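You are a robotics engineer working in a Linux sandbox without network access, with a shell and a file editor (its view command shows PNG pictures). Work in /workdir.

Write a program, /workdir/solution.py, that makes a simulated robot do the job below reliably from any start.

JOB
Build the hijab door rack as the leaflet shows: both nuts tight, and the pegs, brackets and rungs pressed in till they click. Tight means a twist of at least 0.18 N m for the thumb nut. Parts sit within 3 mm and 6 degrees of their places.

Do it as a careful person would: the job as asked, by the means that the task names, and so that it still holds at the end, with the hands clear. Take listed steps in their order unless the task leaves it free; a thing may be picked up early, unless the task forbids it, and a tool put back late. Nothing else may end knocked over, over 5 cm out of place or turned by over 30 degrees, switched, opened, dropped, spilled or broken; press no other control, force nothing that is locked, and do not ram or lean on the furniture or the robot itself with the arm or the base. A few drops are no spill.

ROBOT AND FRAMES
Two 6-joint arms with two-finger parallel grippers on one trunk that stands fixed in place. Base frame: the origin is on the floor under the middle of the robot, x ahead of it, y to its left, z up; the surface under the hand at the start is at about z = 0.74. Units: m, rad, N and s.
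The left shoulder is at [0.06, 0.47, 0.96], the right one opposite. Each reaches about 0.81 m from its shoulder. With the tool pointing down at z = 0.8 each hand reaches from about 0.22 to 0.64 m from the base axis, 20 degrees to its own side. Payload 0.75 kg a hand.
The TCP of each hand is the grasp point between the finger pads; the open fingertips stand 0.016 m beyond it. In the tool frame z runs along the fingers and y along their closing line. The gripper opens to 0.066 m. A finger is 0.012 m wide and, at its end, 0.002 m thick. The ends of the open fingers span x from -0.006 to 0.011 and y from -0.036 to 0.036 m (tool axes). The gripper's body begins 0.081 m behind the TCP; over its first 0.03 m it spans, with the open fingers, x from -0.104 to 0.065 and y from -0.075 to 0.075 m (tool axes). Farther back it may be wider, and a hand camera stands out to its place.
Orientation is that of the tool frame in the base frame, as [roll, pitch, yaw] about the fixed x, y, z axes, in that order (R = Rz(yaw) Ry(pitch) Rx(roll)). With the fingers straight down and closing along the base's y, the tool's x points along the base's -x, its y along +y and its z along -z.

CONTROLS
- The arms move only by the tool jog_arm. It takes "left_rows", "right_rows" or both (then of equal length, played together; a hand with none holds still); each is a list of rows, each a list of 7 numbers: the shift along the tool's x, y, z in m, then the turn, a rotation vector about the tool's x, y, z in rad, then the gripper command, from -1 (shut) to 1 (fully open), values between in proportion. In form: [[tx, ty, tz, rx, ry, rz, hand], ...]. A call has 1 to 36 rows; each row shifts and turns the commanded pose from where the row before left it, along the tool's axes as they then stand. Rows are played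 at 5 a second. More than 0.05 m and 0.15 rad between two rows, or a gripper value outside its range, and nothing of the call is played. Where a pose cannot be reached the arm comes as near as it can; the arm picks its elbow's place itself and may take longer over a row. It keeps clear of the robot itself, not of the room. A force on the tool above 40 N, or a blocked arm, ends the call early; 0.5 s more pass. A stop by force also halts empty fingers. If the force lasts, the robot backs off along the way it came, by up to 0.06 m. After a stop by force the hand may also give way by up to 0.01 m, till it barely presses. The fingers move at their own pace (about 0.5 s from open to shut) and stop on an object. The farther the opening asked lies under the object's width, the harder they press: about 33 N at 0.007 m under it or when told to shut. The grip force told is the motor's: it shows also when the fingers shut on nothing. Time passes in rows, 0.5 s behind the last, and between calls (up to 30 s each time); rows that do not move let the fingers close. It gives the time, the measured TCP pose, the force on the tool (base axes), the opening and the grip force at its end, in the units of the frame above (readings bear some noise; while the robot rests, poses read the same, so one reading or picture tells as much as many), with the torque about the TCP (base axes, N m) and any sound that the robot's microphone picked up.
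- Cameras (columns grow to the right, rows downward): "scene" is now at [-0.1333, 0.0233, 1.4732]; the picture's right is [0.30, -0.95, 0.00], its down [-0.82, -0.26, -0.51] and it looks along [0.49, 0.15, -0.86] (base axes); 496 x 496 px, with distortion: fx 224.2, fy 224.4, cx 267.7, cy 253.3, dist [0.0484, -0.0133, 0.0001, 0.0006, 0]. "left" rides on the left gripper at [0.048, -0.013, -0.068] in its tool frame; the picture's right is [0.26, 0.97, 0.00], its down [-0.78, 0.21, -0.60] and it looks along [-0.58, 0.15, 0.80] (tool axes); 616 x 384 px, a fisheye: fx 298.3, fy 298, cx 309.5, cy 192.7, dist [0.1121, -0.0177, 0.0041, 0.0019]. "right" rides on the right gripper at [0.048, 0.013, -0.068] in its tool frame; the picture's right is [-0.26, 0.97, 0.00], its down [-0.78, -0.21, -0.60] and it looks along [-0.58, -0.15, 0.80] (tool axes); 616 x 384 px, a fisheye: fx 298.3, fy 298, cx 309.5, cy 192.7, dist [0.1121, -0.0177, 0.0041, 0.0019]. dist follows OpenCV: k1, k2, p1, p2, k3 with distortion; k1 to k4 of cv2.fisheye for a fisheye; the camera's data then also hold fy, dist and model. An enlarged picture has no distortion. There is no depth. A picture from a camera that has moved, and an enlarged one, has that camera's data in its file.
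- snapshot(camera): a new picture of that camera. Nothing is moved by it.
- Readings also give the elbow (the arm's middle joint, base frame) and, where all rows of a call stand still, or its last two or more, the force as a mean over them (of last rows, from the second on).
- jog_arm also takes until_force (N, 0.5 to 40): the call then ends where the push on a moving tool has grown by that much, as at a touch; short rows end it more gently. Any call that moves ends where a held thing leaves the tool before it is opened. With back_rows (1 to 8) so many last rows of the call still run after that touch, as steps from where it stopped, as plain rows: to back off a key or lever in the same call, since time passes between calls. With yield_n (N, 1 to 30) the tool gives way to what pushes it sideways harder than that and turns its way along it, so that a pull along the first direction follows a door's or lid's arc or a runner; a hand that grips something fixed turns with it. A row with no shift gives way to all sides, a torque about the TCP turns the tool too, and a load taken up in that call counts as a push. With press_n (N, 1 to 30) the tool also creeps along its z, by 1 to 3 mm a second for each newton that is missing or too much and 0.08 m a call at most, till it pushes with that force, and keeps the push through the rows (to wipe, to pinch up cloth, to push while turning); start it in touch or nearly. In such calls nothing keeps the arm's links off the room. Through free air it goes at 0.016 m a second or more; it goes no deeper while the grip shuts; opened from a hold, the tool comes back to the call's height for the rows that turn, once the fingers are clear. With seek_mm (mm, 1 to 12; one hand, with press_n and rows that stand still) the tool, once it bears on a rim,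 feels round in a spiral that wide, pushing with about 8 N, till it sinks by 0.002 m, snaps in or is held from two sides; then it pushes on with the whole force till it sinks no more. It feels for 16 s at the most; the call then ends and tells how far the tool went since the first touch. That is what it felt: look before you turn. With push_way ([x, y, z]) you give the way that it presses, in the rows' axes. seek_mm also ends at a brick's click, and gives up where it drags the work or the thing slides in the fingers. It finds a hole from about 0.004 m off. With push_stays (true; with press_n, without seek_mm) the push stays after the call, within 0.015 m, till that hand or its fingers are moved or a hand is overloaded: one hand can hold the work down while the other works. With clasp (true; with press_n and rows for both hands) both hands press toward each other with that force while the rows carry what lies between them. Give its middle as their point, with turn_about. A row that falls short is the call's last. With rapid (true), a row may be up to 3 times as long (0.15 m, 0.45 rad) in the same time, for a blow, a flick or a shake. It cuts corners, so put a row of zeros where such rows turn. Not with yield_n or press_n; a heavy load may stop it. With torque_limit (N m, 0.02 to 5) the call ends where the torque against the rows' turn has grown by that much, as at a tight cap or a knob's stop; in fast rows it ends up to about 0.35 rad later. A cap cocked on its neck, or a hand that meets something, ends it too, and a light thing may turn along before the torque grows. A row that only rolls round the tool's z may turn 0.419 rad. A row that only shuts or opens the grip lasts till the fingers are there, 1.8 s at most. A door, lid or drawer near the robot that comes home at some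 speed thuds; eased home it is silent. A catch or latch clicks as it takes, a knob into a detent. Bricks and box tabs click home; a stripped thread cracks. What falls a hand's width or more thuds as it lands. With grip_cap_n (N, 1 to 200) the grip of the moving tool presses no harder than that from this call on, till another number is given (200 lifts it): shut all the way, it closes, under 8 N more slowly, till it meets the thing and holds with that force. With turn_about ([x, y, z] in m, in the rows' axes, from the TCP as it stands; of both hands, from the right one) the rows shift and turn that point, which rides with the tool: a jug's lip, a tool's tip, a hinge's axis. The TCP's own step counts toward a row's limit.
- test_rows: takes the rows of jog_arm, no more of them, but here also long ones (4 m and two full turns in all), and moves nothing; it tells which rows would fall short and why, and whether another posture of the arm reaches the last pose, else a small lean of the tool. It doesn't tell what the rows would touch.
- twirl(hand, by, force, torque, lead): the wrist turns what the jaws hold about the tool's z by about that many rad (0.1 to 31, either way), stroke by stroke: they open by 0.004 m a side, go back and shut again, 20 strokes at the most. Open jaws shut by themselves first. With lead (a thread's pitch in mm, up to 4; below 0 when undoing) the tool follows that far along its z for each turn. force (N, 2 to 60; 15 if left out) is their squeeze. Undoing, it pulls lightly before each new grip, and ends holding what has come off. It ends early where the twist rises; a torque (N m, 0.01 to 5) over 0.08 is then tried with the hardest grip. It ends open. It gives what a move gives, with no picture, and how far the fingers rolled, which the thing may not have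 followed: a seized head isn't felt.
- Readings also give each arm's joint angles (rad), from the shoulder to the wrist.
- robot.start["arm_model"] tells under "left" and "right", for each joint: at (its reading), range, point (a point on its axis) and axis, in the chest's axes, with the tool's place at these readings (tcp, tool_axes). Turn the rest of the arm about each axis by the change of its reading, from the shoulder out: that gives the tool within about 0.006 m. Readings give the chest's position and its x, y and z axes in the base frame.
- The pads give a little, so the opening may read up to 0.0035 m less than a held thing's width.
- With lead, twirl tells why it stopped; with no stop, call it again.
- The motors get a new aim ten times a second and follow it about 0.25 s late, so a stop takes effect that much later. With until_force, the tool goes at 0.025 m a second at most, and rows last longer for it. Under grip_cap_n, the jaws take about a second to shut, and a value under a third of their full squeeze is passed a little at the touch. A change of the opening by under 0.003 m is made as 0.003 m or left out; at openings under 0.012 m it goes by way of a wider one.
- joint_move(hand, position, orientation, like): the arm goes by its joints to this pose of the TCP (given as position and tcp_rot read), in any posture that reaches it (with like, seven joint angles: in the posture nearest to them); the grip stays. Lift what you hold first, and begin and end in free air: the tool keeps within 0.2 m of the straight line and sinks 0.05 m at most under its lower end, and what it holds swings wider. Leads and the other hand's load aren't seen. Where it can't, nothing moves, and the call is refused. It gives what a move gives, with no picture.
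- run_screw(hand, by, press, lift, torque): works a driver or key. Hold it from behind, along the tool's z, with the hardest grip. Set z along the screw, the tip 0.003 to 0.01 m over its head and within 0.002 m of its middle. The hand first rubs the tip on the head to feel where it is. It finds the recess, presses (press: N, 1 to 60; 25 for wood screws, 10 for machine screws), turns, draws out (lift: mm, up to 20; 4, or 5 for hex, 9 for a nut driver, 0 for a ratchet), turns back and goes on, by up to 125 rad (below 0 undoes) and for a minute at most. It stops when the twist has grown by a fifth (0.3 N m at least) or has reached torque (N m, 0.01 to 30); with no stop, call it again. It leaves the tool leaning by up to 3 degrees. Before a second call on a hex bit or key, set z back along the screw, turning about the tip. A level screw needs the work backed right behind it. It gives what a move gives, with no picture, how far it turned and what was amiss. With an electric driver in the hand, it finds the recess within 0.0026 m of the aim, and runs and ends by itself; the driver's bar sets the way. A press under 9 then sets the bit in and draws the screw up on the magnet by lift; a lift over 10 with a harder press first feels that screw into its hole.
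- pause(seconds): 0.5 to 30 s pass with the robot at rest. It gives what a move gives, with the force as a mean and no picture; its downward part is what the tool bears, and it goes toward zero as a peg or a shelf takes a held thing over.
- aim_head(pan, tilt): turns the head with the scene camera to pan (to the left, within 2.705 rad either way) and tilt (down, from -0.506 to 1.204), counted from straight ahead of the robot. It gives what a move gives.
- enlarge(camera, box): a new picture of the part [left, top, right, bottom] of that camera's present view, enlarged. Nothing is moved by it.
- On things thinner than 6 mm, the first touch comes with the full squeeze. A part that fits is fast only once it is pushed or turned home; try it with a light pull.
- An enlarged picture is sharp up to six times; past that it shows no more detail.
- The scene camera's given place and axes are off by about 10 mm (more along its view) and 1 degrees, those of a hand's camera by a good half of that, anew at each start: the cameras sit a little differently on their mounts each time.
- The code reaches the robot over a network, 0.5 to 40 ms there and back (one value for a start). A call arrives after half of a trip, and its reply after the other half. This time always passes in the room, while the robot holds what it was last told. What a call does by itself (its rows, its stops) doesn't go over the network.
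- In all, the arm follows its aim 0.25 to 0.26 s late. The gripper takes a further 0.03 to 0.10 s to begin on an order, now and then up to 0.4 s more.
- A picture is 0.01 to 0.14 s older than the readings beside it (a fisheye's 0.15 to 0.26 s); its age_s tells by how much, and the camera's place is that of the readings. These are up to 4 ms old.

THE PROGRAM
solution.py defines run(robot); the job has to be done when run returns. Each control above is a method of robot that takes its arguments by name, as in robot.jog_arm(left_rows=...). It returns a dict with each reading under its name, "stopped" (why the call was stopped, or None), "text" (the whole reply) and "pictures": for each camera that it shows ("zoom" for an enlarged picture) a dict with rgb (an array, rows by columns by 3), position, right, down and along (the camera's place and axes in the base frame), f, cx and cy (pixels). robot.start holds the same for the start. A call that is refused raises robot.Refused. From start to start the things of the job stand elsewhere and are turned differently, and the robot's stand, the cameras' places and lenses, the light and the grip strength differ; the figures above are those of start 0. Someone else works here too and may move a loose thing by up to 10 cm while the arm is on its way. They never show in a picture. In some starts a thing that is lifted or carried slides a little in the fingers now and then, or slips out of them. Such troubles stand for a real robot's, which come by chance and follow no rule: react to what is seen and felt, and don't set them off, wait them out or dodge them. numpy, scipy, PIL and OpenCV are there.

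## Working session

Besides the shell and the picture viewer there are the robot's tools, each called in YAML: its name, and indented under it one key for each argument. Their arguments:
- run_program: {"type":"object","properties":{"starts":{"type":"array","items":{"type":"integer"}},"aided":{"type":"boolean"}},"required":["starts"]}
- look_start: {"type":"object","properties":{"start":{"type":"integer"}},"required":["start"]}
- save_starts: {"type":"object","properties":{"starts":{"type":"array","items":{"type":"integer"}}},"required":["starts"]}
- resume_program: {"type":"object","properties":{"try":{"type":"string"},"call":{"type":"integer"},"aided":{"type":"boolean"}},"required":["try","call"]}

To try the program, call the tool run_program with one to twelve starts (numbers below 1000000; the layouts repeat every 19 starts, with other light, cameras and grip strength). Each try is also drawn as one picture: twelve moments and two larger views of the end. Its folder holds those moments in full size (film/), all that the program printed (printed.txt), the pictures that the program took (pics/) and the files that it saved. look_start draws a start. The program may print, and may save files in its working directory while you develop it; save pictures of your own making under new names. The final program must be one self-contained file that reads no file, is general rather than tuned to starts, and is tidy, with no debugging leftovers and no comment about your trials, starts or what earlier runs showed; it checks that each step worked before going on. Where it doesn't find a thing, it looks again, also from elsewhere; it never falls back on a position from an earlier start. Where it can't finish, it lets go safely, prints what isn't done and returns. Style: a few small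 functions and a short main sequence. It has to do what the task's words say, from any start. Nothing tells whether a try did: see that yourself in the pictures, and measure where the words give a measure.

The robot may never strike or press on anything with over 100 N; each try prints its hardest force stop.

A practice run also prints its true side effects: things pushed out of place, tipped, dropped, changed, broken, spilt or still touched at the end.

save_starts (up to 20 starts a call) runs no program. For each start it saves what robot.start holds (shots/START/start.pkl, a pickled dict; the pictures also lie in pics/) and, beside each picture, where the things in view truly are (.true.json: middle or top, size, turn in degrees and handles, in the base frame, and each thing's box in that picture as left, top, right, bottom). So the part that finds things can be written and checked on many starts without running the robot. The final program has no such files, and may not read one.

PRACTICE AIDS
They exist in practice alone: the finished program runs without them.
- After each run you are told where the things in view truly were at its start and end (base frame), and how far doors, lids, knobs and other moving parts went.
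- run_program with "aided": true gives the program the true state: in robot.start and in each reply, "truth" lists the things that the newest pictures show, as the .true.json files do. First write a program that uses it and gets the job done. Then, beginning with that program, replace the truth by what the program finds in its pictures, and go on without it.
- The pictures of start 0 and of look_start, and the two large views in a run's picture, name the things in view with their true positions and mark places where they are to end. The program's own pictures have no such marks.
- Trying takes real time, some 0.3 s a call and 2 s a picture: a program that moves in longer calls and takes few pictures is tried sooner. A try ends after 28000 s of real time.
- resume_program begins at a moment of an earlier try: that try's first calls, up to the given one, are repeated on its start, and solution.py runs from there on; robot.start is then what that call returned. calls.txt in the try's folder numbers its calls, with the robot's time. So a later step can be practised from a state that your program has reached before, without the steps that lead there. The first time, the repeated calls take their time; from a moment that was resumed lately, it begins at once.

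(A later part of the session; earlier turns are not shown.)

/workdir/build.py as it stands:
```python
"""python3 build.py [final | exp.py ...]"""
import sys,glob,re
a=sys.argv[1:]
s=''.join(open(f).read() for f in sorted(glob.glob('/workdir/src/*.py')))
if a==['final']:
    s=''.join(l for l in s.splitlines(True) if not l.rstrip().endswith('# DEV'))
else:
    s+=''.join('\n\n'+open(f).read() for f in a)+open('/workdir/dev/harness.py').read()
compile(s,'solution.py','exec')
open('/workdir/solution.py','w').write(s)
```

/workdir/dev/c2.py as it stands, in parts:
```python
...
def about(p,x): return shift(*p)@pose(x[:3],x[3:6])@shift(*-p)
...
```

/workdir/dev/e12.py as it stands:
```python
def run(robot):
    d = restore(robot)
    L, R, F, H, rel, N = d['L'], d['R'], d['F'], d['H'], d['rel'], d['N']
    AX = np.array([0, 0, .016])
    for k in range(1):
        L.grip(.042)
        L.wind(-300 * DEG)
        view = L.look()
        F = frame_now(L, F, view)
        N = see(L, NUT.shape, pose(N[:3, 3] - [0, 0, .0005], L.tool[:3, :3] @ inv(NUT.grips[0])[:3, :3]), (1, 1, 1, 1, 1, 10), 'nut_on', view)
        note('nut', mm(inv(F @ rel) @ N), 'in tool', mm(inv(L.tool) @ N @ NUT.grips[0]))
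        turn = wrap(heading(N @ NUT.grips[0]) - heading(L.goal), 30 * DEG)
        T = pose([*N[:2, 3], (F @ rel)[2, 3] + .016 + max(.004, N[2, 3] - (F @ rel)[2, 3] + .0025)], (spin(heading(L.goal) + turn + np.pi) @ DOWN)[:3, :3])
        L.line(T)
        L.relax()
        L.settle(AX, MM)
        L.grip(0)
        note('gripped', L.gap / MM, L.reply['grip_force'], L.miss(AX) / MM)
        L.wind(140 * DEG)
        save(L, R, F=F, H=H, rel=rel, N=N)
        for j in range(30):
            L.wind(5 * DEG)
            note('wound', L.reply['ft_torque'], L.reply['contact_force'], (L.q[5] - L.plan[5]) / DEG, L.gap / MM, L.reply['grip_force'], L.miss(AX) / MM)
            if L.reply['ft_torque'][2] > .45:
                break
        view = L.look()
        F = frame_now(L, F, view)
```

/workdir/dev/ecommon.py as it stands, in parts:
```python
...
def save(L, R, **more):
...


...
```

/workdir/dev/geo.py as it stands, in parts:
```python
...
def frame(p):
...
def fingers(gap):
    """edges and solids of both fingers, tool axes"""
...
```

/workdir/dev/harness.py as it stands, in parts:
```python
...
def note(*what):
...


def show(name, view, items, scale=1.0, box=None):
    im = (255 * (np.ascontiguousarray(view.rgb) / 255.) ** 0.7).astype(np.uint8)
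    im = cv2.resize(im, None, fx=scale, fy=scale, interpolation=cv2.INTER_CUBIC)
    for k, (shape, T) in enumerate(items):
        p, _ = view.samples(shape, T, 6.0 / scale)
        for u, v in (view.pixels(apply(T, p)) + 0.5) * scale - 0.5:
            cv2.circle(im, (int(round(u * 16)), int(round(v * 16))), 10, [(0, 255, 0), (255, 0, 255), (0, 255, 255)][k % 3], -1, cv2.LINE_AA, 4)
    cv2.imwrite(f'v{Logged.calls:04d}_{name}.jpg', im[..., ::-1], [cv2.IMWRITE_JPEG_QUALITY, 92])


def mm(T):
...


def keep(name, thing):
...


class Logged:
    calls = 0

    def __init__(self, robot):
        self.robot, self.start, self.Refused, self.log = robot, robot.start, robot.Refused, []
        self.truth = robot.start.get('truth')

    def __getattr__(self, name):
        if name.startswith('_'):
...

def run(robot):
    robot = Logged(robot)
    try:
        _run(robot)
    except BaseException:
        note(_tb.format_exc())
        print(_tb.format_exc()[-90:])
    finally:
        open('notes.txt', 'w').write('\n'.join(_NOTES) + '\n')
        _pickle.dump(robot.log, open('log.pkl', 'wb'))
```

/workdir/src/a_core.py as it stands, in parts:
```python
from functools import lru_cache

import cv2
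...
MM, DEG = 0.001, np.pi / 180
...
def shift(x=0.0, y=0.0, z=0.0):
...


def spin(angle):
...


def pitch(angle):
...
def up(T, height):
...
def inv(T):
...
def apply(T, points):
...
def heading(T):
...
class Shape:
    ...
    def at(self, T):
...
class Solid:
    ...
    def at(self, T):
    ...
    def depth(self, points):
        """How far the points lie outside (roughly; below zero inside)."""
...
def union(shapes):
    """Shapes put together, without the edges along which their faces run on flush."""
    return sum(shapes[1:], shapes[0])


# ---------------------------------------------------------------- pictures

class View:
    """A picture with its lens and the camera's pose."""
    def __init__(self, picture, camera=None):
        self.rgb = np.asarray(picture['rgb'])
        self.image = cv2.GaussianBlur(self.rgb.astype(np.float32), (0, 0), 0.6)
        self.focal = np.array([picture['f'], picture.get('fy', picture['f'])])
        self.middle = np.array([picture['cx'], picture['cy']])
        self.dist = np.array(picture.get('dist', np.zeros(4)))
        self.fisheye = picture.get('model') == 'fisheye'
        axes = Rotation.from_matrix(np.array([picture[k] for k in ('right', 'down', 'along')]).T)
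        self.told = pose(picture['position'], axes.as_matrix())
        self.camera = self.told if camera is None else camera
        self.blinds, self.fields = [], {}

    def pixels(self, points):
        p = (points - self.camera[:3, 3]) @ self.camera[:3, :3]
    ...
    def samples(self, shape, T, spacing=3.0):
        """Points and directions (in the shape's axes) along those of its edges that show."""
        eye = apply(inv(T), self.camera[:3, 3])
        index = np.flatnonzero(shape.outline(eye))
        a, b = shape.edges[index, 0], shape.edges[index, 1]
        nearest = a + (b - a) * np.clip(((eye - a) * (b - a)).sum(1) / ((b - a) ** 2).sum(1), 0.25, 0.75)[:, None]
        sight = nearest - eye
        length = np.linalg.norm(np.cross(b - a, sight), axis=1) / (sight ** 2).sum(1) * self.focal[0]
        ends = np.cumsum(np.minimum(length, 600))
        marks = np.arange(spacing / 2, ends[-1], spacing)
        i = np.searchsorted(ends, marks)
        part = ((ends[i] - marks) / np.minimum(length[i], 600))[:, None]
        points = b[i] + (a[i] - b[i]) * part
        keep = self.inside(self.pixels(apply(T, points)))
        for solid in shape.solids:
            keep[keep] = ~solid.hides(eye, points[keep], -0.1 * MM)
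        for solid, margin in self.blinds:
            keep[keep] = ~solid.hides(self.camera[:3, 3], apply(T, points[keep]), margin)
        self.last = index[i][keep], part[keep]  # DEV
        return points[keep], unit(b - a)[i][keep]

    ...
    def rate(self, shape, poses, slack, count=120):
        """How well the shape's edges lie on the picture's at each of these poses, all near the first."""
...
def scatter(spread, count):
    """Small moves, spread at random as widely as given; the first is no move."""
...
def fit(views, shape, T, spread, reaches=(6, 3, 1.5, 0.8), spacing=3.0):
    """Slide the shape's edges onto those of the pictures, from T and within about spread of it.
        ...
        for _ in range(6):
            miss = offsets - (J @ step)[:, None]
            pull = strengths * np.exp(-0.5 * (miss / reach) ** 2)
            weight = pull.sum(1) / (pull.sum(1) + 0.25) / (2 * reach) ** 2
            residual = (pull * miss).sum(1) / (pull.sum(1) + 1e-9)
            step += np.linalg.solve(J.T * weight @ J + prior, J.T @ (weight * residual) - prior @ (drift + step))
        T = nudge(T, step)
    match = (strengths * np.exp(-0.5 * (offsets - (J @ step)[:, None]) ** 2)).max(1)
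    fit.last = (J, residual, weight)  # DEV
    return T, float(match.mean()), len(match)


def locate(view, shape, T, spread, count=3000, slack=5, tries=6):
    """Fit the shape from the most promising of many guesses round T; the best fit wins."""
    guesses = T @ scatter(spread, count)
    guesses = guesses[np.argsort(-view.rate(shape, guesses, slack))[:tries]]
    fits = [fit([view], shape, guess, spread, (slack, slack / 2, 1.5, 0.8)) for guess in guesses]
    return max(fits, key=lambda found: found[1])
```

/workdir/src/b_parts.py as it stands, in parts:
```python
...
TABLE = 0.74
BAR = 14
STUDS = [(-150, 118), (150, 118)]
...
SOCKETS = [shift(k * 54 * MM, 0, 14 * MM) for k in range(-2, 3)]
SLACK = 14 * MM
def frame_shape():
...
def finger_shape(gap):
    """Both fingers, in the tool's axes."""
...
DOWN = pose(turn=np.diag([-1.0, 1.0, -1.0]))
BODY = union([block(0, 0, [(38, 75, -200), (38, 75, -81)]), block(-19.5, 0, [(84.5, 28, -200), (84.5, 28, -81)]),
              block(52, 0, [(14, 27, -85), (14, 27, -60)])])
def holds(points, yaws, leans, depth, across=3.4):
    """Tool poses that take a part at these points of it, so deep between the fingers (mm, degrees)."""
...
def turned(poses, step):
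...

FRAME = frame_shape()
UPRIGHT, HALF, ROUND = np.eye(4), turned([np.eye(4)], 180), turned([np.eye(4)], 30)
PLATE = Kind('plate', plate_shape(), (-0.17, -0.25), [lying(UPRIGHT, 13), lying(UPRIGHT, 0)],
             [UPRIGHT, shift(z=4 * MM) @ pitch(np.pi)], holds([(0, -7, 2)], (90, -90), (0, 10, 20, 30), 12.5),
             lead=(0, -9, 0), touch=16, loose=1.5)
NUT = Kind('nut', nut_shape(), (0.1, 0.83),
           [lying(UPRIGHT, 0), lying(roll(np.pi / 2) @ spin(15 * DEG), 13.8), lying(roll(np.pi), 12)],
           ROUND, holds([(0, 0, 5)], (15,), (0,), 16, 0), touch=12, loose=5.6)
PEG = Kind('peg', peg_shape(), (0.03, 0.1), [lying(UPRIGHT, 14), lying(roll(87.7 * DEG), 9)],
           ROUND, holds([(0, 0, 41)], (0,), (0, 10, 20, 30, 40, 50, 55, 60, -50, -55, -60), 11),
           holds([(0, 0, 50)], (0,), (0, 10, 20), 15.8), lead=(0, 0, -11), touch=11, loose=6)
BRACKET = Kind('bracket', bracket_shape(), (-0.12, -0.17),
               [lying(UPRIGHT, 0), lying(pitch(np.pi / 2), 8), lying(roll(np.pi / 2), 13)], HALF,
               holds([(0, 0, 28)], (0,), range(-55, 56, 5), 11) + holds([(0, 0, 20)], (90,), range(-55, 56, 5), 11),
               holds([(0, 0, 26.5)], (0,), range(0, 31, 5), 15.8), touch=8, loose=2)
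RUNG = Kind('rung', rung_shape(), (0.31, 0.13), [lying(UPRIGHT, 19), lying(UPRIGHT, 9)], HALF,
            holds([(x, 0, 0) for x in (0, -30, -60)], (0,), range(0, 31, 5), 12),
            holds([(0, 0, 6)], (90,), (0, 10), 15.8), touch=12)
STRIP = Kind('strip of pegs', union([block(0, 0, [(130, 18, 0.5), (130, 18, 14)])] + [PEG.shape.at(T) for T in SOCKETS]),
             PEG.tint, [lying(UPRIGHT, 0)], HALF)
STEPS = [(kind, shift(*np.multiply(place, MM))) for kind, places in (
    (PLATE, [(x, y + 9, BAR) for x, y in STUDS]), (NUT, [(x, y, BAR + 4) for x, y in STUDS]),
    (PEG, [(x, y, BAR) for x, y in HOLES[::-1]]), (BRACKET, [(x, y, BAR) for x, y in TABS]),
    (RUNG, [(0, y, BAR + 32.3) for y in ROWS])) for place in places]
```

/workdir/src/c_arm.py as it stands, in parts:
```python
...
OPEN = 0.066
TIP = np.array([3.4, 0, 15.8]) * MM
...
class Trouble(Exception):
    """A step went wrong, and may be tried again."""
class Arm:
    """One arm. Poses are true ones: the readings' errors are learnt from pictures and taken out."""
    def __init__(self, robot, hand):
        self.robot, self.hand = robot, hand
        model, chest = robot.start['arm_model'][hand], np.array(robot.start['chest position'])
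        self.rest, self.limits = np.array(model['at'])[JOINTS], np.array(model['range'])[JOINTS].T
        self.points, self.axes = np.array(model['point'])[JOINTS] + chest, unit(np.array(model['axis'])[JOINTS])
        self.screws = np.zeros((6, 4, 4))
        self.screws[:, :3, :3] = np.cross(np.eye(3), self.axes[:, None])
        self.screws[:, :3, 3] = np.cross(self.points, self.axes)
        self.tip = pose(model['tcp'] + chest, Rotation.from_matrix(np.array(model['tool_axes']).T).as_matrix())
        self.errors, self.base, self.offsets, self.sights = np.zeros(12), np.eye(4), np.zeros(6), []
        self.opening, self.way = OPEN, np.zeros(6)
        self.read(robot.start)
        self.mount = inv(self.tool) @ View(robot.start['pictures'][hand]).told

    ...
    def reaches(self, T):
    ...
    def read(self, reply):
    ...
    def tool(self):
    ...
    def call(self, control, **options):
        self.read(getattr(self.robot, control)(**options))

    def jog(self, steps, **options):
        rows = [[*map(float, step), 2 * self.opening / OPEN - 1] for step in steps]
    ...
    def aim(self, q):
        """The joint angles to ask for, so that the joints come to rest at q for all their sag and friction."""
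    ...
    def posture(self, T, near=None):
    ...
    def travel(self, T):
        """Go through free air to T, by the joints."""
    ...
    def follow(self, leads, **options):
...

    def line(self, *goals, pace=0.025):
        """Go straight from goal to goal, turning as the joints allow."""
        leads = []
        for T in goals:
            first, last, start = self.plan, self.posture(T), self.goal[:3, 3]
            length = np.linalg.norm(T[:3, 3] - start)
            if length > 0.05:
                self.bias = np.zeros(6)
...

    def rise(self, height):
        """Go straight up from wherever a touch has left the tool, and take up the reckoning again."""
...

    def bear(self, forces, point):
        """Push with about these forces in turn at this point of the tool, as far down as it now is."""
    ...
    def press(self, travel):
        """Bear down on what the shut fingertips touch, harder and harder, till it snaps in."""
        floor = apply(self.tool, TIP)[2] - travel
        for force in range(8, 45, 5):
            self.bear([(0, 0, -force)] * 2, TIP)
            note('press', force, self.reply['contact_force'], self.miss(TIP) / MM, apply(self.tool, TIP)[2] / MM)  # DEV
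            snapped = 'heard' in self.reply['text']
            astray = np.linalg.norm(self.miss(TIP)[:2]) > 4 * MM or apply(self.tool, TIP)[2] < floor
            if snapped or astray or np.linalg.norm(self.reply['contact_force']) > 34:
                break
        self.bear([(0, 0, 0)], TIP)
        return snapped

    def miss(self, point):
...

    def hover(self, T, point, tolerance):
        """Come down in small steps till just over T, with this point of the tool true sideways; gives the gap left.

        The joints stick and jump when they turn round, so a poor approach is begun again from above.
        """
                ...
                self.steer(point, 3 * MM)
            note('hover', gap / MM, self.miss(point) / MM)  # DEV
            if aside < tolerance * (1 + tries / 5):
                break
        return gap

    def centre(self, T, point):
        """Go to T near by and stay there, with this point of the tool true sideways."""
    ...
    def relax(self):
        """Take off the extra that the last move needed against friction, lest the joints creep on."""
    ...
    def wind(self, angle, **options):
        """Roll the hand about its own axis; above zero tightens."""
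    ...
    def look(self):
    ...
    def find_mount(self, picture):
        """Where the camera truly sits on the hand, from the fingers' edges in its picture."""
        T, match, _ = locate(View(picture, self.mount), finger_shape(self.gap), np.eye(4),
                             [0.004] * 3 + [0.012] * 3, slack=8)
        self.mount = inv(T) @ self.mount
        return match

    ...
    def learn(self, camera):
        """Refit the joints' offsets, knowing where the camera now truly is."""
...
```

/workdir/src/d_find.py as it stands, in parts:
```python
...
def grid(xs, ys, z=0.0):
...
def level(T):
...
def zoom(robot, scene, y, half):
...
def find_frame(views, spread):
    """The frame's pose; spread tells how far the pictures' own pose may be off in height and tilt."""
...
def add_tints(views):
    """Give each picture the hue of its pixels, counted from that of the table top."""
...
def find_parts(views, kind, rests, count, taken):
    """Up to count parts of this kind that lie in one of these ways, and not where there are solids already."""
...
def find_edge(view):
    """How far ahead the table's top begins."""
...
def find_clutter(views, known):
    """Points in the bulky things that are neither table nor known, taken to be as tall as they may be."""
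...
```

```bash
cd /workdir && python3 - <<'E'
s=open('src/c_arm.py').read()
a=s.index('    def line(self'); b=s.index('    def rise(')
s=s[:a]+'''    def route(self, first, T, pace):
        """The postures on the straight way from the posture first to T, turning as the joints allow."""
        last, start = self.posture(T), self.place(first)[:3, 3]
        count = int(max(np.linalg.norm(T[:3, 3] - start) / pace, np.linalg.norm(last - first) / 0.09)) + 1
        for part in np.arange(1, count + 1) / count:
            q = first + (last - first) * part
            yield self.posture(pose(start + (T[:3, 3] - start) * part, self.place(q)[:3, :3]), q)

    def line(self, *goals, pace=0.025):
        """Go straight from goal to goal."""
        routes, leads = [[self.plan]], []
        for T in goals:
            routes.append(list(self.route(routes[-1][-1], T, pace)))
        for T, route in zip(goals, routes[1:]):
            if np.linalg.norm((T - self.goal)[:3, 3]) > 0.05:
                self.bias = np.zeros(6)
            leads += [self.aim(q) for q in route]
        self.follow(leads)

'''+s[b:]
s=s.replace('''        self.read(getattr(self.robot, control)(**options))
''','''        self.read(getattr(self.robot, control)(**options))
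        self.snaps += 'snap' in self.reply['text'].partition('heard')[2]
''')
s=s.replace("self.opening, self.way = OPEN, np.zeros(6)","self.opening, self.way, self.snaps = OPEN, np.zeros(6), 0")
s=s.replace('''        floor = apply(self.tool, TIP)[2] - travel
''','''        floor, before = apply(self.tool, TIP)[2] - travel, self.snaps
''').replace('''            snapped = 'heard' in self.reply['text']
''','').replace("if snapped or astray or","if self.snaps > before or astray or").replace('''        self.bear([(0, 0, 0)], TIP)
        return snapped
''','''        self.bear([(0, 0, 0)], TIP)
''')
s=s.replace('''        """Come down in small steps till just over T, with this point of the tool true sideways; gives the gap left.
''','''        """Come down to T in small steps, with this point of the tool true sideways.
''').replace("def hover(self, T, point, tolerance):","def land(self, T, point, tolerance, beyond=0.0):").replace('''                break
        return gap
''','''                break
        self.line(up(self.goal, -gap - beyond))
''').replace("note('hover', gap","note('  land', gap").replace("note('press', force","note('  press', force")
open('src/c_arm.py','w').write(s)
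s=open('src/a_core.py').read()
s=s.replace("from functools import lru_cache\n","from collections import namedtuple\nfrom functools import lru_cache\n")
s=s.replace('''def locate(view, shape, T, spread, count=3000, slack=5, tries=6):
    """Fit the shape from the most promising of many guesses round T; the best fit wins."""
    guesses = T @ scatter(spread, count)
    guesses = guesses[np.argsort(-view.rate(shape, guesses, slack))[:tries]]
    fits = [fit([view], shape, guess, spread, (slack, slack / 2, 1.5, 0.8)) for guess in guesses]
    return max(fits, key=lambda found: found[1])
''','''def locate(view, shape, T, pivot, spread, count=3000, tries=5):
    """The shape's pose and match, from many guesses round T; spread (mm, degrees) counts in the axes of pivot."""
    shape, spread = shape.at(inv(pivot) @ T), np.multiply(spread, np.repeat([MM, DEG], 3))
    guesses = pivot @ scatter(spread, count)
    guesses = guesses[np.argsort(-view.rate(shape, guesses, 7))[:tries]]
    fits = [fit([view], shape, guess, spread, (7, 3.5, 1.5, 0.8)) for guess in [pivot, *guesses]]
    S, match, seen = max(fits, key=lambda found: found[1] * min(found[2], 40))
    note('  locate', match, seen, mm(inv(pivot) @ S))  # DEV
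    return S @ inv(pivot) @ T, match * min(seen / 40, 1)
''')
s=s.replace("        self.last = index[i][keep], part[keep]  # DEV\n","").replace("    fit.last = (J, residual, weight)  # DEV\n","")
s=s.replace('''    """Shapes put together, without the edges along which their faces run on flush."""
''','')
open('src/a_core.py','w').write(s)
s=open('src/c_arm.py').read()
s=s.replace('''        T, match, _ = locate(View(picture, self.mount), finger_shape(self.gap), np.eye(4),
                             [0.004] * 3 + [0.012] * 3, slack=8)
''','''        T, match = locate(View(picture, self.mount), finger_shape(self.gap), np.eye(4), np.eye(4), [4] * 3 + [0.7] * 3)
''')
open('src/c_arm.py','w').write(s)
E
cat > src/e_plan.py <<'E'


# ---------------------------------------------------------------- choosing a grasp

Choice = namedtuple('Choice', 'strain arm grip opening poses')


def is_clear(T, opening, dots):
    """Whether the gripper at T keeps off the table and off these points."""
    near = apply(inv(T), dots)
    return all(apply(T, solid.corners)[:, 2].min() > TABLE + low and solid.depth(near).min() > margin
               for solids, low, margin in ((BODY.solids, 10 * MM, 6 * MM), (finger_shape(opening).solids, -1.5 * MM, MM))
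               for solid in solids)


def choose(arm, grips, stops, dots, least=40):
    """The easiest of the grips that serves at each stop (a stack of poses to pick one from), or None."""
    options, best = [], None
    for grip, opening in grips:
        strains = [arm.strain(poses @ grip) for poses in stops]
        options.append((sum(strain.min() for strain in strains), grip, opening, strains))
    for bound, grip, opening, strains in sorted(options, key=lambda option: option[0]):
        if bound >= least:
            break
        total, chosen = 0, []
        for poses, strain in zip(stops, strains):
            usable = (i for i in np.argsort(strain) if total + strain[i] < least
                      and is_clear(poses[i] @ grip, opening, dots) and arm.reaches(poses[i] @ grip))
            i = next(usable, None)
            if i is None:
                break
            total, chosen = total + strain[i], chosen + [poses[i]]
        else:
            best, least = Choice(total, arm, grip, opening, chosen), total
    return best


def easiest(choices):
    return min(filter(None, choices), key=lambda choice: choice.strain, default=None)
E
cat > src/f_job.py <<'E'


# ---------------------------------------------------------------- the bench: what lies where

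PARK = {'left': shift(0.25, 0.62, 1.05) @ DOWN, 'right': shift(0.3, -0.42, 1.05) @ DOWN}
LOOKS = {'left': [(-100, 0, 200, 0, 0), (-40, 60, 130, -50, 0), (-100, 30, 130, 40, 0), (-80, -40, 130, 0, -15),
                  (0, 120, 110, -30, 10), (20, 60, 150, 10, -20)],
         'right': [(-40, -90, 210, 65, -25), (-70, -160, 140, 20, -10), (0, -120, 130, 90, -25),
                   (-60, -40, 140, 60, -35), (20, -180, 180, 110, -20), (-70, -170, 120, 90, 0)]}
HANDLE = holds([(-40, 110, 2)], (0,), (25,), 18, 4)[0]
Part = namedtuple('Part', 'kind pose')


class Bench:
    """The arms, the frame with what is fitted to it, the loose parts and the one that is held."""

    def __init__(self, robot):
        self.robot, self.left, self.right = robot, Arm(robot, 'left'), Arm(robot, 'right')
        self.arm, self.frame, self.fitted, self.loose, self.load = None, None, [], [], None
        self.snaps = 0

    def built(self):
        return [Part(kind, self.frame @ seat) for kind, seat in self.fitted]

    def solids(self):
        return FRAME.at(self.frame).solids + [kind.hull.at(T) for kind, T in self.built() + self.loose]

    def dots(self, but=None):
        """Points all over what stands in the way, but for the part at this pose."""
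        parts = [apply(T, kind.dots) for kind, T in self.built() + self.loose
                 if but is None or np.linalg.norm(kind.middle(T) - kind.middle(but)) > MM]
        return np.concatenate([apply(self.frame, FRAME_DOTS), self.clutter] + parts)

    def use(self, arm):
        """One arm works at a time; the other waits out of the way and out of the head's view."""
        if self.arm not in (None, arm):
            glide(self, self.arm, PARK[self.arm.hand])
        self.arm = arm
        return arm


class Load:
    """A part in the fingers."""

    def __init__(self, choice, kind, origin):
        self.arm, self.kind, self.origin, self.opening = choice.arm, kind, origin, choice.opening
        self.hold = inv(self.arm.tool) @ origin
        self.hold[1, 3] -= kind.middle(self.hold)[1]

    @property
    def pose(self):
        return self.arm.tool @ self.hold

    @property
    def lead(self):
        return apply(self.hold, self.kind.lead)

    def is_held(self):
        return abs(self.arm.gap - self.opening + SLACK) < 5 * MM

    def see(self, view):
        """See how it now sits in the fingers."""
        T, match = locate(view, self.kind.shape, self.pose, self.arm.tool @ shift(*TIP * 0.75), (2.5, 0.7, 2.5, 1.5, 4, 3))
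        show('held', view, [(self.kind.shape, T)])  # DEV
        if match < 0.45 or not self.is_held():
            raise Trouble(f'the {self.kind.name} does not sit in the fingers as it did')
        self.hold = inv(self.arm.tool) @ T
        view.blinds += [(solid.at(T), MM) for solid in self.kind.shape.solids]


def survey(bench):
    """With both arms out of the way, take pictures of the table and find the frame in them."""
    bench.use(None)
    scene = View(bench.robot.aim_head(pan=0.2, tilt=0.75)['pictures'].get('scene')
                 or bench.robot.snapshot(camera='scene')['pictures']['scene'])
    views = [zoom(bench.robot, scene, *tile) for tile in TILES]
    keep('survey', dict(zooms=[view.picture for view in views], truth=bench.robot.truth))  # DEV
    if bench.frame is None:
        T, eye = find_frame(views, (0.03, 0.03, 0.03)), scene.told[:3, 3]
        tilt = pose(eye, np.cross(T[:3, 2], (0, 0, 1))) @ pose(-eye)
        bench.levelling = up(tilt, TABLE - (tilt @ T)[2, 3])
    for view in views:
        view.camera = bench.levelling @ view.told
    bench.frame = level(find_frame(views, (5e-4, 2e-3, 2e-3)))
    add_tints(views)
    return views


def take_stock(bench):
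    """Find all the parts as they are laid out, the table's edge and what else stands about."""
    views, bench.loose = survey(bench), []
    for kind, count in ((NUT, 2), (RUNG, 3), (STRIP, 1), (BRACKET, 6), (PLATE, 2)):
        bench.loose += [Part(kind, T) for T in find_parts(views, kind, kind.rests[:1], count, bench.solids())]
    strips = [T for kind, T in bench.loose if kind is STRIP]
    if not strips:
        raise Trouble('the pegs are not to be seen')
    bench.loose = [part for part in bench.loose if part.kind is not STRIP] + [Part(PEG, strips[0] @ T) for T in SOCKETS]
    bench.edge, bench.clutter = find_edge(views[0]), np.zeros((0, 3))
    bench.clutter = find_clutter(views, bench.dots())
    for view in views:  # DEV
        show(f'stock{views.index(view)}', view, [(kind.shape, T) for kind, T in bench.loose] + [(FRAME, bench.frame)])  # DEV


def find_missing(bench, kind):
    """Look for those parts of this kind that are not where they were, however they may lie now."""
    missing = sum(other is kind for other, _ in STEPS) - sum(other is kind for other, _ in bench.fitted + bench.loose)
    if missing > 0:
        views = survey(bench)
        bench.loose += [Part(kind, T) for T in find_parts(views, kind, kind.rests, missing, bench.solids())]
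        for view in views:  # DEV
            show(f'stock{views.index(view)}', view, [(kind.shape, T) for kind, T in bench.loose] + [(FRAME, bench.frame)])  # DEV


def see_frame(bench, view):
    """The frame's pose as the hand in use now has to reckon with it."""
    view.blinds += [(solid.at(T), MM) for kind, T in bench.built() for solid in kind.shape.solids]
    pivot = shift(*bench.arm.tool[:2, 3], TABLE)
    for spread, tries in (((3, 3, 2, 0.3, 0.3, 0.6), 1), ((10, 10, 2, 0.3, 0.3, 3), 8)):
        T, match = locate(view, FRAME, bench.frame, pivot, spread, tries=tries)
        if match > 0.45:
            show('frame', view, [(FRAME, T)])  # DEV
            bench.frame = level(T)
            return T
    show('noframe', view, [(FRAME, T)])  # DEV
    raise Trouble('the frame is not where it was')


# ---------------------------------------------------------------- moving about

def is_safe(bench, T, dots):
    """Whether the hand in use, and what it holds, pass well clear of everything at T."""
    low = [apply(T, TIP)[None]] + ([apply(T @ bench.load.hold, bench.load.kind.dots)] if bench.load else [])
    low = np.concatenate(low)
    return (low[:, 2].min() > TABLE + 0.029 and dots.query(low)[0].min() > 10 * MM
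            and is_clear(up(T, -8 * MM), round(max(bench.arm.opening, bench.arm.gap), 3), dots.data))


def glide(bench, arm, T):
    """Go up, across and down to T, no higher than what stands in between asks."""
    dots = cKDTree(bench.dots())
    for height in np.arange(TABLE + 0.04, 1.06, 0.01):
        first, last = (up(S, max(0, height - S[2, 3])) for S in (arm.goal, T))
        if all(is_safe(bench, arm.place(q), dots) for q in [arm.posture(first), *arm.route(arm.posture(first), last, 0.015)]):
            return arm.line(first, last, T)
    raise Trouble('there is no clear way')


def calibrate(bench, arm):
    """Learn where the arm truly is, by looking at the frame from several postures."""
    bench.use(arm)
    arm.sights, before = [], bench.frame
    for x, y, z, yaw, tilt in LOOKS[arm.hand]:
        arm.travel(shift(*before[:3, 3]) @ shift(x * MM, y * MM, z * MM) @ spin(yaw * DEG) @ pitch(tilt * DEG) @ DOWN)
        view = arm.look()
        spread = np.repeat((4, 1.2) if arm.sights else (14, 3), 3)
        T, match = locate(view, FRAME, before, view.camera, spread, count=6000)
        show('sight', view, [(FRAME, T)])  # DEV
        if match > 0.6:
            arm.learn(before @ inv(T) @ view.camera)
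    arm.travel(arm.tool)
    survey(bench)
    if len(arm.sights) < 5 or np.linalg.norm(apply(inv(before) @ bench.frame, FRAME_DOTS) - FRAME_DOTS, axis=1).max() > 2 * MM:
        raise Trouble(f'the {arm.hand} hand did not get a steady view of the frame')


def move_frame(bench, x, y):
    """Slide the frame by its top bar till it lies square with its middle here."""
    goal = shift(x, y, TABLE) @ spin(-np.pi / 2)
    for _ in range(3):
        if np.linalg.norm(apply(inv(goal) @ bench.frame, FRAME_DOTS) - FRAME_DOTS, axis=1).max() < 12 * MM:
            return
        arm = bench.use(bench.left)
        arm.opening = OPEN
        glide(bench, arm, up(bench.frame @ HANDLE, 0.035))
        arm.land(see_frame(bench, arm.look()) @ HANDLE, TIP, 2 * MM)
        arm.grip(0)
        if abs(arm.gap - 0.05) > 5 * MM:
            raise Trouble('the frame is not in the fingers')
        arm.line(goal @ HANDLE, pace=0.012)
        arm.grip(OPEN)
        bench.frame = goal
        arm.line(up(arm.goal, 0.05))
        survey(bench)
        note('frame moved', mm(inv(goal) @ bench.frame))  # DEV
    raise Trouble('the frame does not slide')


def draw_frame(bench):
    """Bring the frame so near that the left hand can stand upright over both studs."""
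    x, y = bench.left.base[:2, :] @ np.r_[bench.left.points[1], 1]
    middle = min(T[1, 3] for kind, T in bench.loose if kind is PEG) - 0.21
    ahead = np.sqrt(0.578 ** 2 - (y - middle + STUDS[1][0] * MM) ** 2) - STUDS[1][1] * MM
    move_frame(bench, x + np.clip(ahead, 0.265, 0.33), middle)


def return_frame(bench):
    """Put the frame wholly on the table, so that it bears the pressing."""
    move_frame(bench, max(bench.edge + 0.138, bench.frame[0, 3], 0.36 + bench.left.errors[0]), bench.frame[1, 3])


# ---------------------------------------------------------------- handling a part

def take(bench, kind, choice):
    """Pick up the part at the choice's first pose."""
    arm, T, grip = bench.use(choice.arm), choice.poses[0], choice.grip
    part = min((part for part in bench.loose if part.kind is kind), key=lambda part: np.linalg.norm(kind.middle(part.pose) - kind.middle(T)))
    arm.opening = choice.opening
    for tries in range(3):
        glide(bench, arm, up(T @ grip @ shift(z=-0.025), 0.015))
        view, before = arm.look(), T
        T, match = locate(view, kind.shape, T, shift(*kind.middle(T)), (4, 4, 1.5, 0.5, 0.5, 1 if kind is RUNG else 6))
        show('loose', view, [(kind.shape, T)])  # DEV
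        if match < 0.45 or np.linalg.norm(kind.middle(T) - kind.middle(before)) < 6 * MM:
            break
    bench.loose = [other for other in bench.loose if other is not part]
    if match < 0.45:
        raise Trouble(f'the {kind.name} is not where it was')
    arm.land(T @ grip, TIP, 1.5 * MM)
    arm.grip(0)
    bench.load = Load(choice, kind, T)
    note('gripped', arm.gap / MM, (choice.opening - SLACK) / MM, mm(inv(T @ grip) @ arm.tool))  # DEV
    if not bench.load.is_held():
        raise Trouble(f'the {kind.name} is not in the fingers')
    arm.line(up(arm.goal, 0.025), pace=0.008)


def let_go(bench):
    arm, opening = bench.load.arm, bench.load.opening
    bench.load = None
    arm.grip(opening)
    arm.line(up(arm.goal, 0.035))


def put_down(bench, T):
    """Set the held part down at T."""
    load, arm = bench.load, bench.load.arm
    glide(bench, arm, up(T @ inv(load.hold), 0.032))
    load.see(arm.look())
    arm.land(T @ inv(load.hold), load.lead, 2 * MM)
    arm.bear([(0, 0, -2)] * 2 + [(0, 0, 0)], load.lead)
    note('put down', mm(inv(T) @ load.pose))  # DEV
    bench.loose.append(Part(load.kind, pose([*load.pose[:2, 3], T[2, 3]], T[:3, :3])))
    let_go(bench)


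def spots(bench, kind, rest):
    """Where in the frame's opening the part could be set down, to be taken anew."""
    places = apply(bench.frame, grid((0.09, 0.06, 0.03, 0), (-0.075, -0.045, -0.015)))[:, :2]
    taken = cKDTree(bench.dots()[:, :2])
    return np.array([shift(*place - kind.middle(T)[:2]) @ T for place in places for T in turned([rest], 15)
                     if place[0] > bench.edge + 0.03 and taken.query(place)[0] > 0.035]).reshape(-1, 4, 4)


def fetch(bench, kind, seat):
    """Take a loose part so that it can go onto the seat; one that no hand can put there is first laid ready."""
    for _ in range(3):
        find_missing(bench, kind)
        parts, seats = [T for other, T in bench.loose if other is kind], bench.frame @ seat @ kind.turns

        def direct(arm, T, least=40):
            return choose(arm, kind.grips, [T @ kind.turns, seats], bench.dots(T), least)
        choice = easiest(direct(bench.left, T) for T in parts) or easiest(direct(bench.right, T, 7) for T in parts)
        if choice:
            note('FETCH', kind.name, choice.arm.hand, choice.strain, choice.poses[0][:3, 3], np.arccos(-choice.grip[2, 2]) / DEG)  # DEV
            take(bench, kind, choice)
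            bench.load.seat = inv(bench.frame) @ choice.poses[1]
            return
        rests = [spots(bench, kind, rest) for rest in kind.rests if apply(rest, kind.dots)[:, 2].min() < TABLE + MM]
        moves = (choose(arm, kind.grips, [T @ kind.turns, places], bench.dots(T))
                 for arm in (bench.left, bench.right) for T in parts for places in rests if len(places))
        choice = easiest(move for move in moves if move and direct(bench.left, move.poses[1], 12))
        if not choice:
            break
        note('STAGE', kind.name, choice.arm.hand, choice.strain, choice.poses[0][:3, 3], np.arccos(-choice.grip[2, 2]) / DEG)  # DEV
        take(bench, kind, choice)
        put_down(bench, choice.poses[1])
    raise Trouble(f'no {kind.name} is within reach')


def present(bench):
    """Hold the part beside its seat, where the camera sees both; gives the seat's pose."""
    load, arm, dots = bench.load, bench.load.arm, cKDTree(bench.dots())
    over = up(bench.frame @ load.seat @ inv(load.hold), load.kind.touch + 0.019)
    beside = over @ shift(y=0.025 * np.sign((bench.frame - over)[:3, 3] @ over[:3, 1]))
    ahead = pose(over[:3, 0] * [-0.015, -0.015, 0]) @ beside
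    stands = np.array([ahead, beside, over])
    costs = arm.strain(stands) + (0, 2, 6) + [0 if is_safe(bench, T, dots) else 50 for T in stands]
    glide(bench, arm, stands[np.argmin(costs)])
    view = arm.look()
    load.see(view)
    return see_frame(bench, view) @ load.seat


def feel_in(load, place, aside):
    """Lower the part onto its seat and rub it about lightly, till it sinks; gives its height over the seat."""
    arm, kind = load.arm, load.kind
    arm.land(pose((*aside, kind.touch)) @ place @ inv(load.hold), load.lead, 0.9 * MM, 1.5 * MM)

    def height():
        return apply(inv(place) @ load.pose, kind.lead)[2] - kind.lead[2]
    circle, rubs = np.arange(12) * np.pi / 3, [4, 6.5]
    while height() > kind.loose + MM:
        before = height()
        arm.bear([(0, 0, -4)] * 2, load.lead)
        note('  feel', before / MM, apply(inv(place) @ load.pose, kind.lead) / MM - kind.lead / MM)  # DEV
        if height() > before - 0.7 * MM:
            if not rubs:
                break
            force = rubs.pop(0)
            arm.bear([(2 * np.cos(a), 2 * np.sin(a), -force) for a in circle] + [(0, 0, -force)], load.lead)
    arm.bear([(0, 0, 0)], load.lead)
    return height()


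def insert(bench):
    """Put the held part loosely into its seat, and let it go only once it is seen to be in."""
    load, arm, kind = bench.load, bench.load.arm, bench.load.kind
    for tries in range(10):
        aside = 0.3 * MM * max(tries - 2, 0) ** 0.5 * np.array([np.cos(2.4 * tries), np.sin(2.4 * tries)])
        height = feel_in(load, present(bench), aside)
        note('TRY', kind.name, tries, height / MM)  # DEV
        if height < kind.touch - 1.2 * MM:
            view = arm.look()
            load.see(view)
            lead = apply(inv(see_frame(bench, view) @ load.seat) @ load.pose, kind.lead) - kind.lead
            note('  in?', lead / MM)  # DEV
            if lead[2] < kind.touch - 2 * MM and np.linalg.norm(lead[:2]) < 3 * MM:
                bench.fitted.append(Part(kind, load.seat))
                return let_go(bench)
        arm.line(up(arm.goal, kind.touch - height + 0.012), pace=0.008)
    raise Trouble(f'the {kind.name} does not go in')


def inspect(bench):
    """Look at the part that was put in last; gives its seat's pose and its own."""
    (kind, seat), view = bench.fitted[-1], bench.arm.look()
    blinds = list(view.blinds)
    place = see_frame(bench, view) @ seat
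    view.blinds = blinds + [(solid.at(T), MM) for other, T in bench.built()[:-1] for solid in other.shape.solids]
    T, match = locate(view, kind.shape, up(place, kind.loose / 2), place, (1, 1, 3, 2, 2, 10 if kind is NUT else 2))
    note('lies', kind.name, match, mm(inv(place) @ T))  # DEV
    show('lies', view, [(kind.shape, T)])  # DEV
    if match < 0.45:
        bench.fitted.pop()
        raise Trouble(f'the {kind.name} is not on its seat')
    return place, T


def stand_over(bench, grips):
    """Bring an open hand over the part that was put in last, ready for one of these grips; gives that grip."""
    kind, place = bench.built()[-1]
    stops, dots = [up(place, kind.loose) @ kind.turns], bench.dots(place)
    choice = (bench.arm and choose(bench.arm, grips, stops, dots, 5)) or choose(bench.left, grips, stops, dots)
    if not choice:
        raise Trouble(f'no hand can get at the {kind.name}')
    arm = bench.use(choice.arm)
    arm.opening = 0.042
    glide(bench, arm, up(choice.poses[0] @ choice.grip, 0.032))
    return inv(up(place, kind.loose)) @ choice.poses[0] @ choice.grip


# ---------------------------------------------------------------- making a part fast

def check_plate(bench):
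    stand_over(bench, PLATE.grips)
    place, T = inspect(bench)
    if np.linalg.norm(apply(inv(place) @ T, PLATE.dots) - PLATE.dots, axis=1).max() > 2.5 * MM:
        bench.loose.append(Part(bench.fitted.pop().kind, T))
        raise Trouble('the plate does not lie flat')


def press_home(bench):
    """Press the part in with the shut fingertips till it clicks."""
    kind = bench.fitted[-1].kind
    for _ in range(4):
        thumb, arm = stand_over(bench, kind.thumbs), bench.arm
        place, T = inspect(bench)
        if bench.left.snaps + bench.right.snaps > bench.snaps and (T - place)[2, 3] < 3 * MM:
            return
        arm.opening = 0
        arm.land(pose(apply(T @ thumb, TIP) - apply(place @ thumb, TIP)) @ place @ thumb, TIP, 1.2 * MM, MM)
        arm.press(0.012)
        arm.line(up(arm.goal, 0.03), pace=0.015)
    raise Trouble(f'the {kind.name} does not click in')


def hold_frame(bench):
    """Bear on the frame's side with the right fingertips, so that it does not turn with the nut."""
    grips = [(grip, 0.0) for grip in holds([(150, -76, BAR + 2)], (165, 180), (35, 40), 15.8)]
    choice = choose(bench.right, grips, [bench.frame[None]], bench.dots())
    if not choice:
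        raise Trouble('the right hand cannot get at the frame')
    arm = bench.use(bench.right)
    arm.opening = 0
    glide(bench, arm, up(bench.frame @ choice.grip, 0.035))
    T = see_frame(bench, arm.look()) @ choice.grip
    arm.land(T, TIP, 2 * MM, MM)
    for _ in range(2):
        arm.bear([(0, 0, -9)] * 2, TIP)
    note('holding', apply(inv(T) @ arm.tool, TIP) / MM - TIP / MM, arm.reply['contact_force'])  # DEV
    if np.linalg.norm(apply(inv(T) @ arm.tool, TIP) - TIP) > 7 * MM:
        raise Trouble('the right hand does not bear on the frame')
    bench.arm = None


def turn_nut(arm, height, idle):
    """One stroke with the gripped nut, slower as it nears its seat; whether it has come tight."""
    free = min((height - 0.8 * MM) / MM * 2 * np.pi, arm.plan[5] + STROKE)
    if free > 0.3:
        arm.wind(free)
        idle.append(arm.reply['ft_torque'][2])
    twists = [0, 0]
    while min(twists[-2:]) < TIGHT and twists[-1] < TIGHT + 0.07:
        if arm.plan[5] < 0.05 - STROKE:
            return False
        arm.wind((4 if twists[-1] > 0.1 else 12) * DEG)
        twists.append(arm.reply['ft_torque'][2] - np.median(idle))
    note('twists', np.array(twists), np.array(idle))  # DEV
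    return True


STROKE, TIGHT = 2.6, 0.25


def screw_down(bench):
    """Run the nut down stroke by stroke and tighten it, while the other hand holds the frame."""
    hold_frame(bench)
    stand_over(bench, NUT.grips)
    arm, idle, axis = bench.arm, [0.07], TIP * [0, 0, 1]
    for stroke in range(14):
        arm.wind(arm.plan[5] - STROKE)
        place, T = inspect(bench)
        height = (T - place)[2, 3]
        grips = up(pose(T[:3, 3], (spin(heading(T)))[:3, :3]), max(4 * MM - height, 2.5 * MM) - 5 * MM) @ ROUND @ NUT.grips[0][0]
        grip = max(grips, key=lambda S: S[:3, 0] @ arm.goal[:3, 0])
        if stroke:
            arm.centre(grip, axis)
        else:
            arm.land(grip, axis, MM)
            arm.relax()
        arm.grip(0)
        note('stroke', height / MM, arm.gap / MM, arm.miss(axis) / MM)  # DEV
        if abs(arm.gap - 0.026) > 4 * MM:
            raise Trouble('the nut is not in the fingers')
        tight = turn_nut(arm, height, idle)
        arm.grip(0.042)
        if tight:
            arm.line(up(arm.goal, 0.035))
            place, T = inspect(bench)
            bench.use(None)
            bench.right.bear([(0, 0, 0)], TIP)
            bench.use(bench.right).line(up(bench.right.goal, 0.04))
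            if (T - place)[2, 3] < 1.5 * MM:
                return
            break
    raise Trouble('the nut does not run down')


# ---------------------------------------------------------------- the job

FASTEN = {PLATE: check_plate, NUT: screw_down, PEG: press_home, BRACKET: press_home, RUNG: press_home}


def install(bench, number):
    """Carry out this step of the leaflet, from whatever an earlier try at it has left."""
    kind, seat = STEPS[number]
    if len(bench.fitted) <= number:
        bench.snaps = bench.left.snaps + bench.right.snaps
        if not bench.load:
            fetch(bench, kind, seat)
        insert(bench)
    FASTEN[kind](bench)
    note('DONE', number, kind.name, bench.left.reply['time_s'])  # DEV
    save(bench, number)  # DEV


def recover(bench):
    """After trouble: open the empty hands, lift both, and look where the frame is."""
    if bench.load and not bench.load.is_held():
        bench.load = None
    for arm in (bench.left, bench.right):
        arm.call('pause', seconds=0.5)
        if not (bench.load and bench.load.arm is arm) and arm.gap > 2 * MM:
            arm.grip(min(arm.gap + SLACK, OPEN))
        arm.rise(np.clip(TABLE + 0.12 - arm.tool[2, 3], 0.005, 0.07))
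        arm.travel(PARK[arm.hand])
    bench.arm = None
    survey(bench)


def persist(bench, step, *details):
    """Take a step, recovering from trouble and trying again a few times."""
    for tries in range(6):
        try:
            if tries:
                recover(bench)
            return step(bench, *details)
        except (Trouble, bench.robot.Refused) as trouble:
            note('TROUBLE', trouble, _tb.format_exc().split('\n')[-8:-1:3])  # DEV
            reason = trouble
    raise Trouble(reason)


def run(robot):
    bench = Bench(robot)
    for arm in (bench.left, bench.right):
        arm.find_mount(robot.start['pictures'][arm.hand])
        arm.travel(PARK[arm.hand])
    try:
        persist(bench, take_stock)
        persist(bench, calibrate, bench.left)
        persist(bench, draw_frame)
        persist(bench, calibrate, bench.right)
        save(bench, -1)  # DEV
        build(bench, 0)
    except Trouble as trouble:
        print('not done:', trouble)


def build(bench, first):
    for number in range(first, len(STEPS)):
        if STEPS[number][0] is PEG and STEPS[number - 1][0] is NUT:
            persist(bench, return_frame)
        persist(bench, install, number)
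    bench.use(None)
E
python3 - <<'E'
s=open('/workdir/src/b_parts.py').read()
s=s.replace("FRAME = frame_shape()\n","FRAME = frame_shape()\nFRAME_DOTS = FRAME.dots()\n")
open('/workdir/src/b_parts.py','w').write(s)
s=open('/workdir/src/a_core.py').read()
s=s.replace("        self.blinds, self.fields = [], {}\n","        self.blinds, self.fields = [], {}\n        self.picture = picture  # DEV\n")
open('/workdir/src/a_core.py','w').write(s)
s=open('/workdir/dev/harness.py').read()
s=s.replace('''class Logged:''','''def save(bench, number):
    d = {k: v for k, v in bench.__dict__.items() if k not in ('robot', 'left', 'right', 'arm', 'load')}
    for k in ('fitted', 'loose'):
        d[k] = [(kind.name, T) for kind, T in d[k]]
    for k in ('left', 'right'):
        d[k] = {a: b for a, b in getattr(bench, k).__dict__.items() if a != 'robot'}
    keep(f'state{number + 1}', dict(d, arm=bench.arm and bench.arm.hand, calls=Logged.calls, number=number + 1))
    open('notes.txt', 'w').write('\\n'.join(_NOTES) + '\\n')


def revive(robot, d):
    bench = Bench.__new__(Bench)
    bench.__dict__.update(d, robot=robot, load=None)
    kinds = {kind.name: kind for kind, _ in STEPS}
    for k in ('fitted', 'loose'):
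        setattr(bench, k, [Part(kinds[name], T) for name, T in d[k]])
    for k in ('left', 'right'):
        arm = Arm.__new__(Arm)
        arm.__dict__.update(d[k], robot=robot)
        setattr(bench, k, arm)
    bench.arm = d['arm'] and getattr(bench, d['arm'])
    Logged.calls = d['calls']
    return bench


class Logged:''')
s=s.replace("def show(name, view, items, scale=1.0, box=None):","def show(name, view, items, scale=1.25, box=None):")
s=s.replace("[cv2.IMWRITE_JPEG_QUALITY, 92]","[cv2.IMWRITE_JPEG_QUALITY, 85]")
open('/workdir/dev/harness.py','w').write(s)
open('/workdir/dev/resume.py','w').write('''def run(robot):
    bench = revive(robot, _pickle.loads(_zlib.decompress(_b64.b64decode(STATE))))
    build(bench, bench.number)
''')
E
python3 build.py && df -h /workdir | tail -1 && du -sh runs
```

```text
/dev/vda        252G  1.9G   80G   3% /
491M	runs
```

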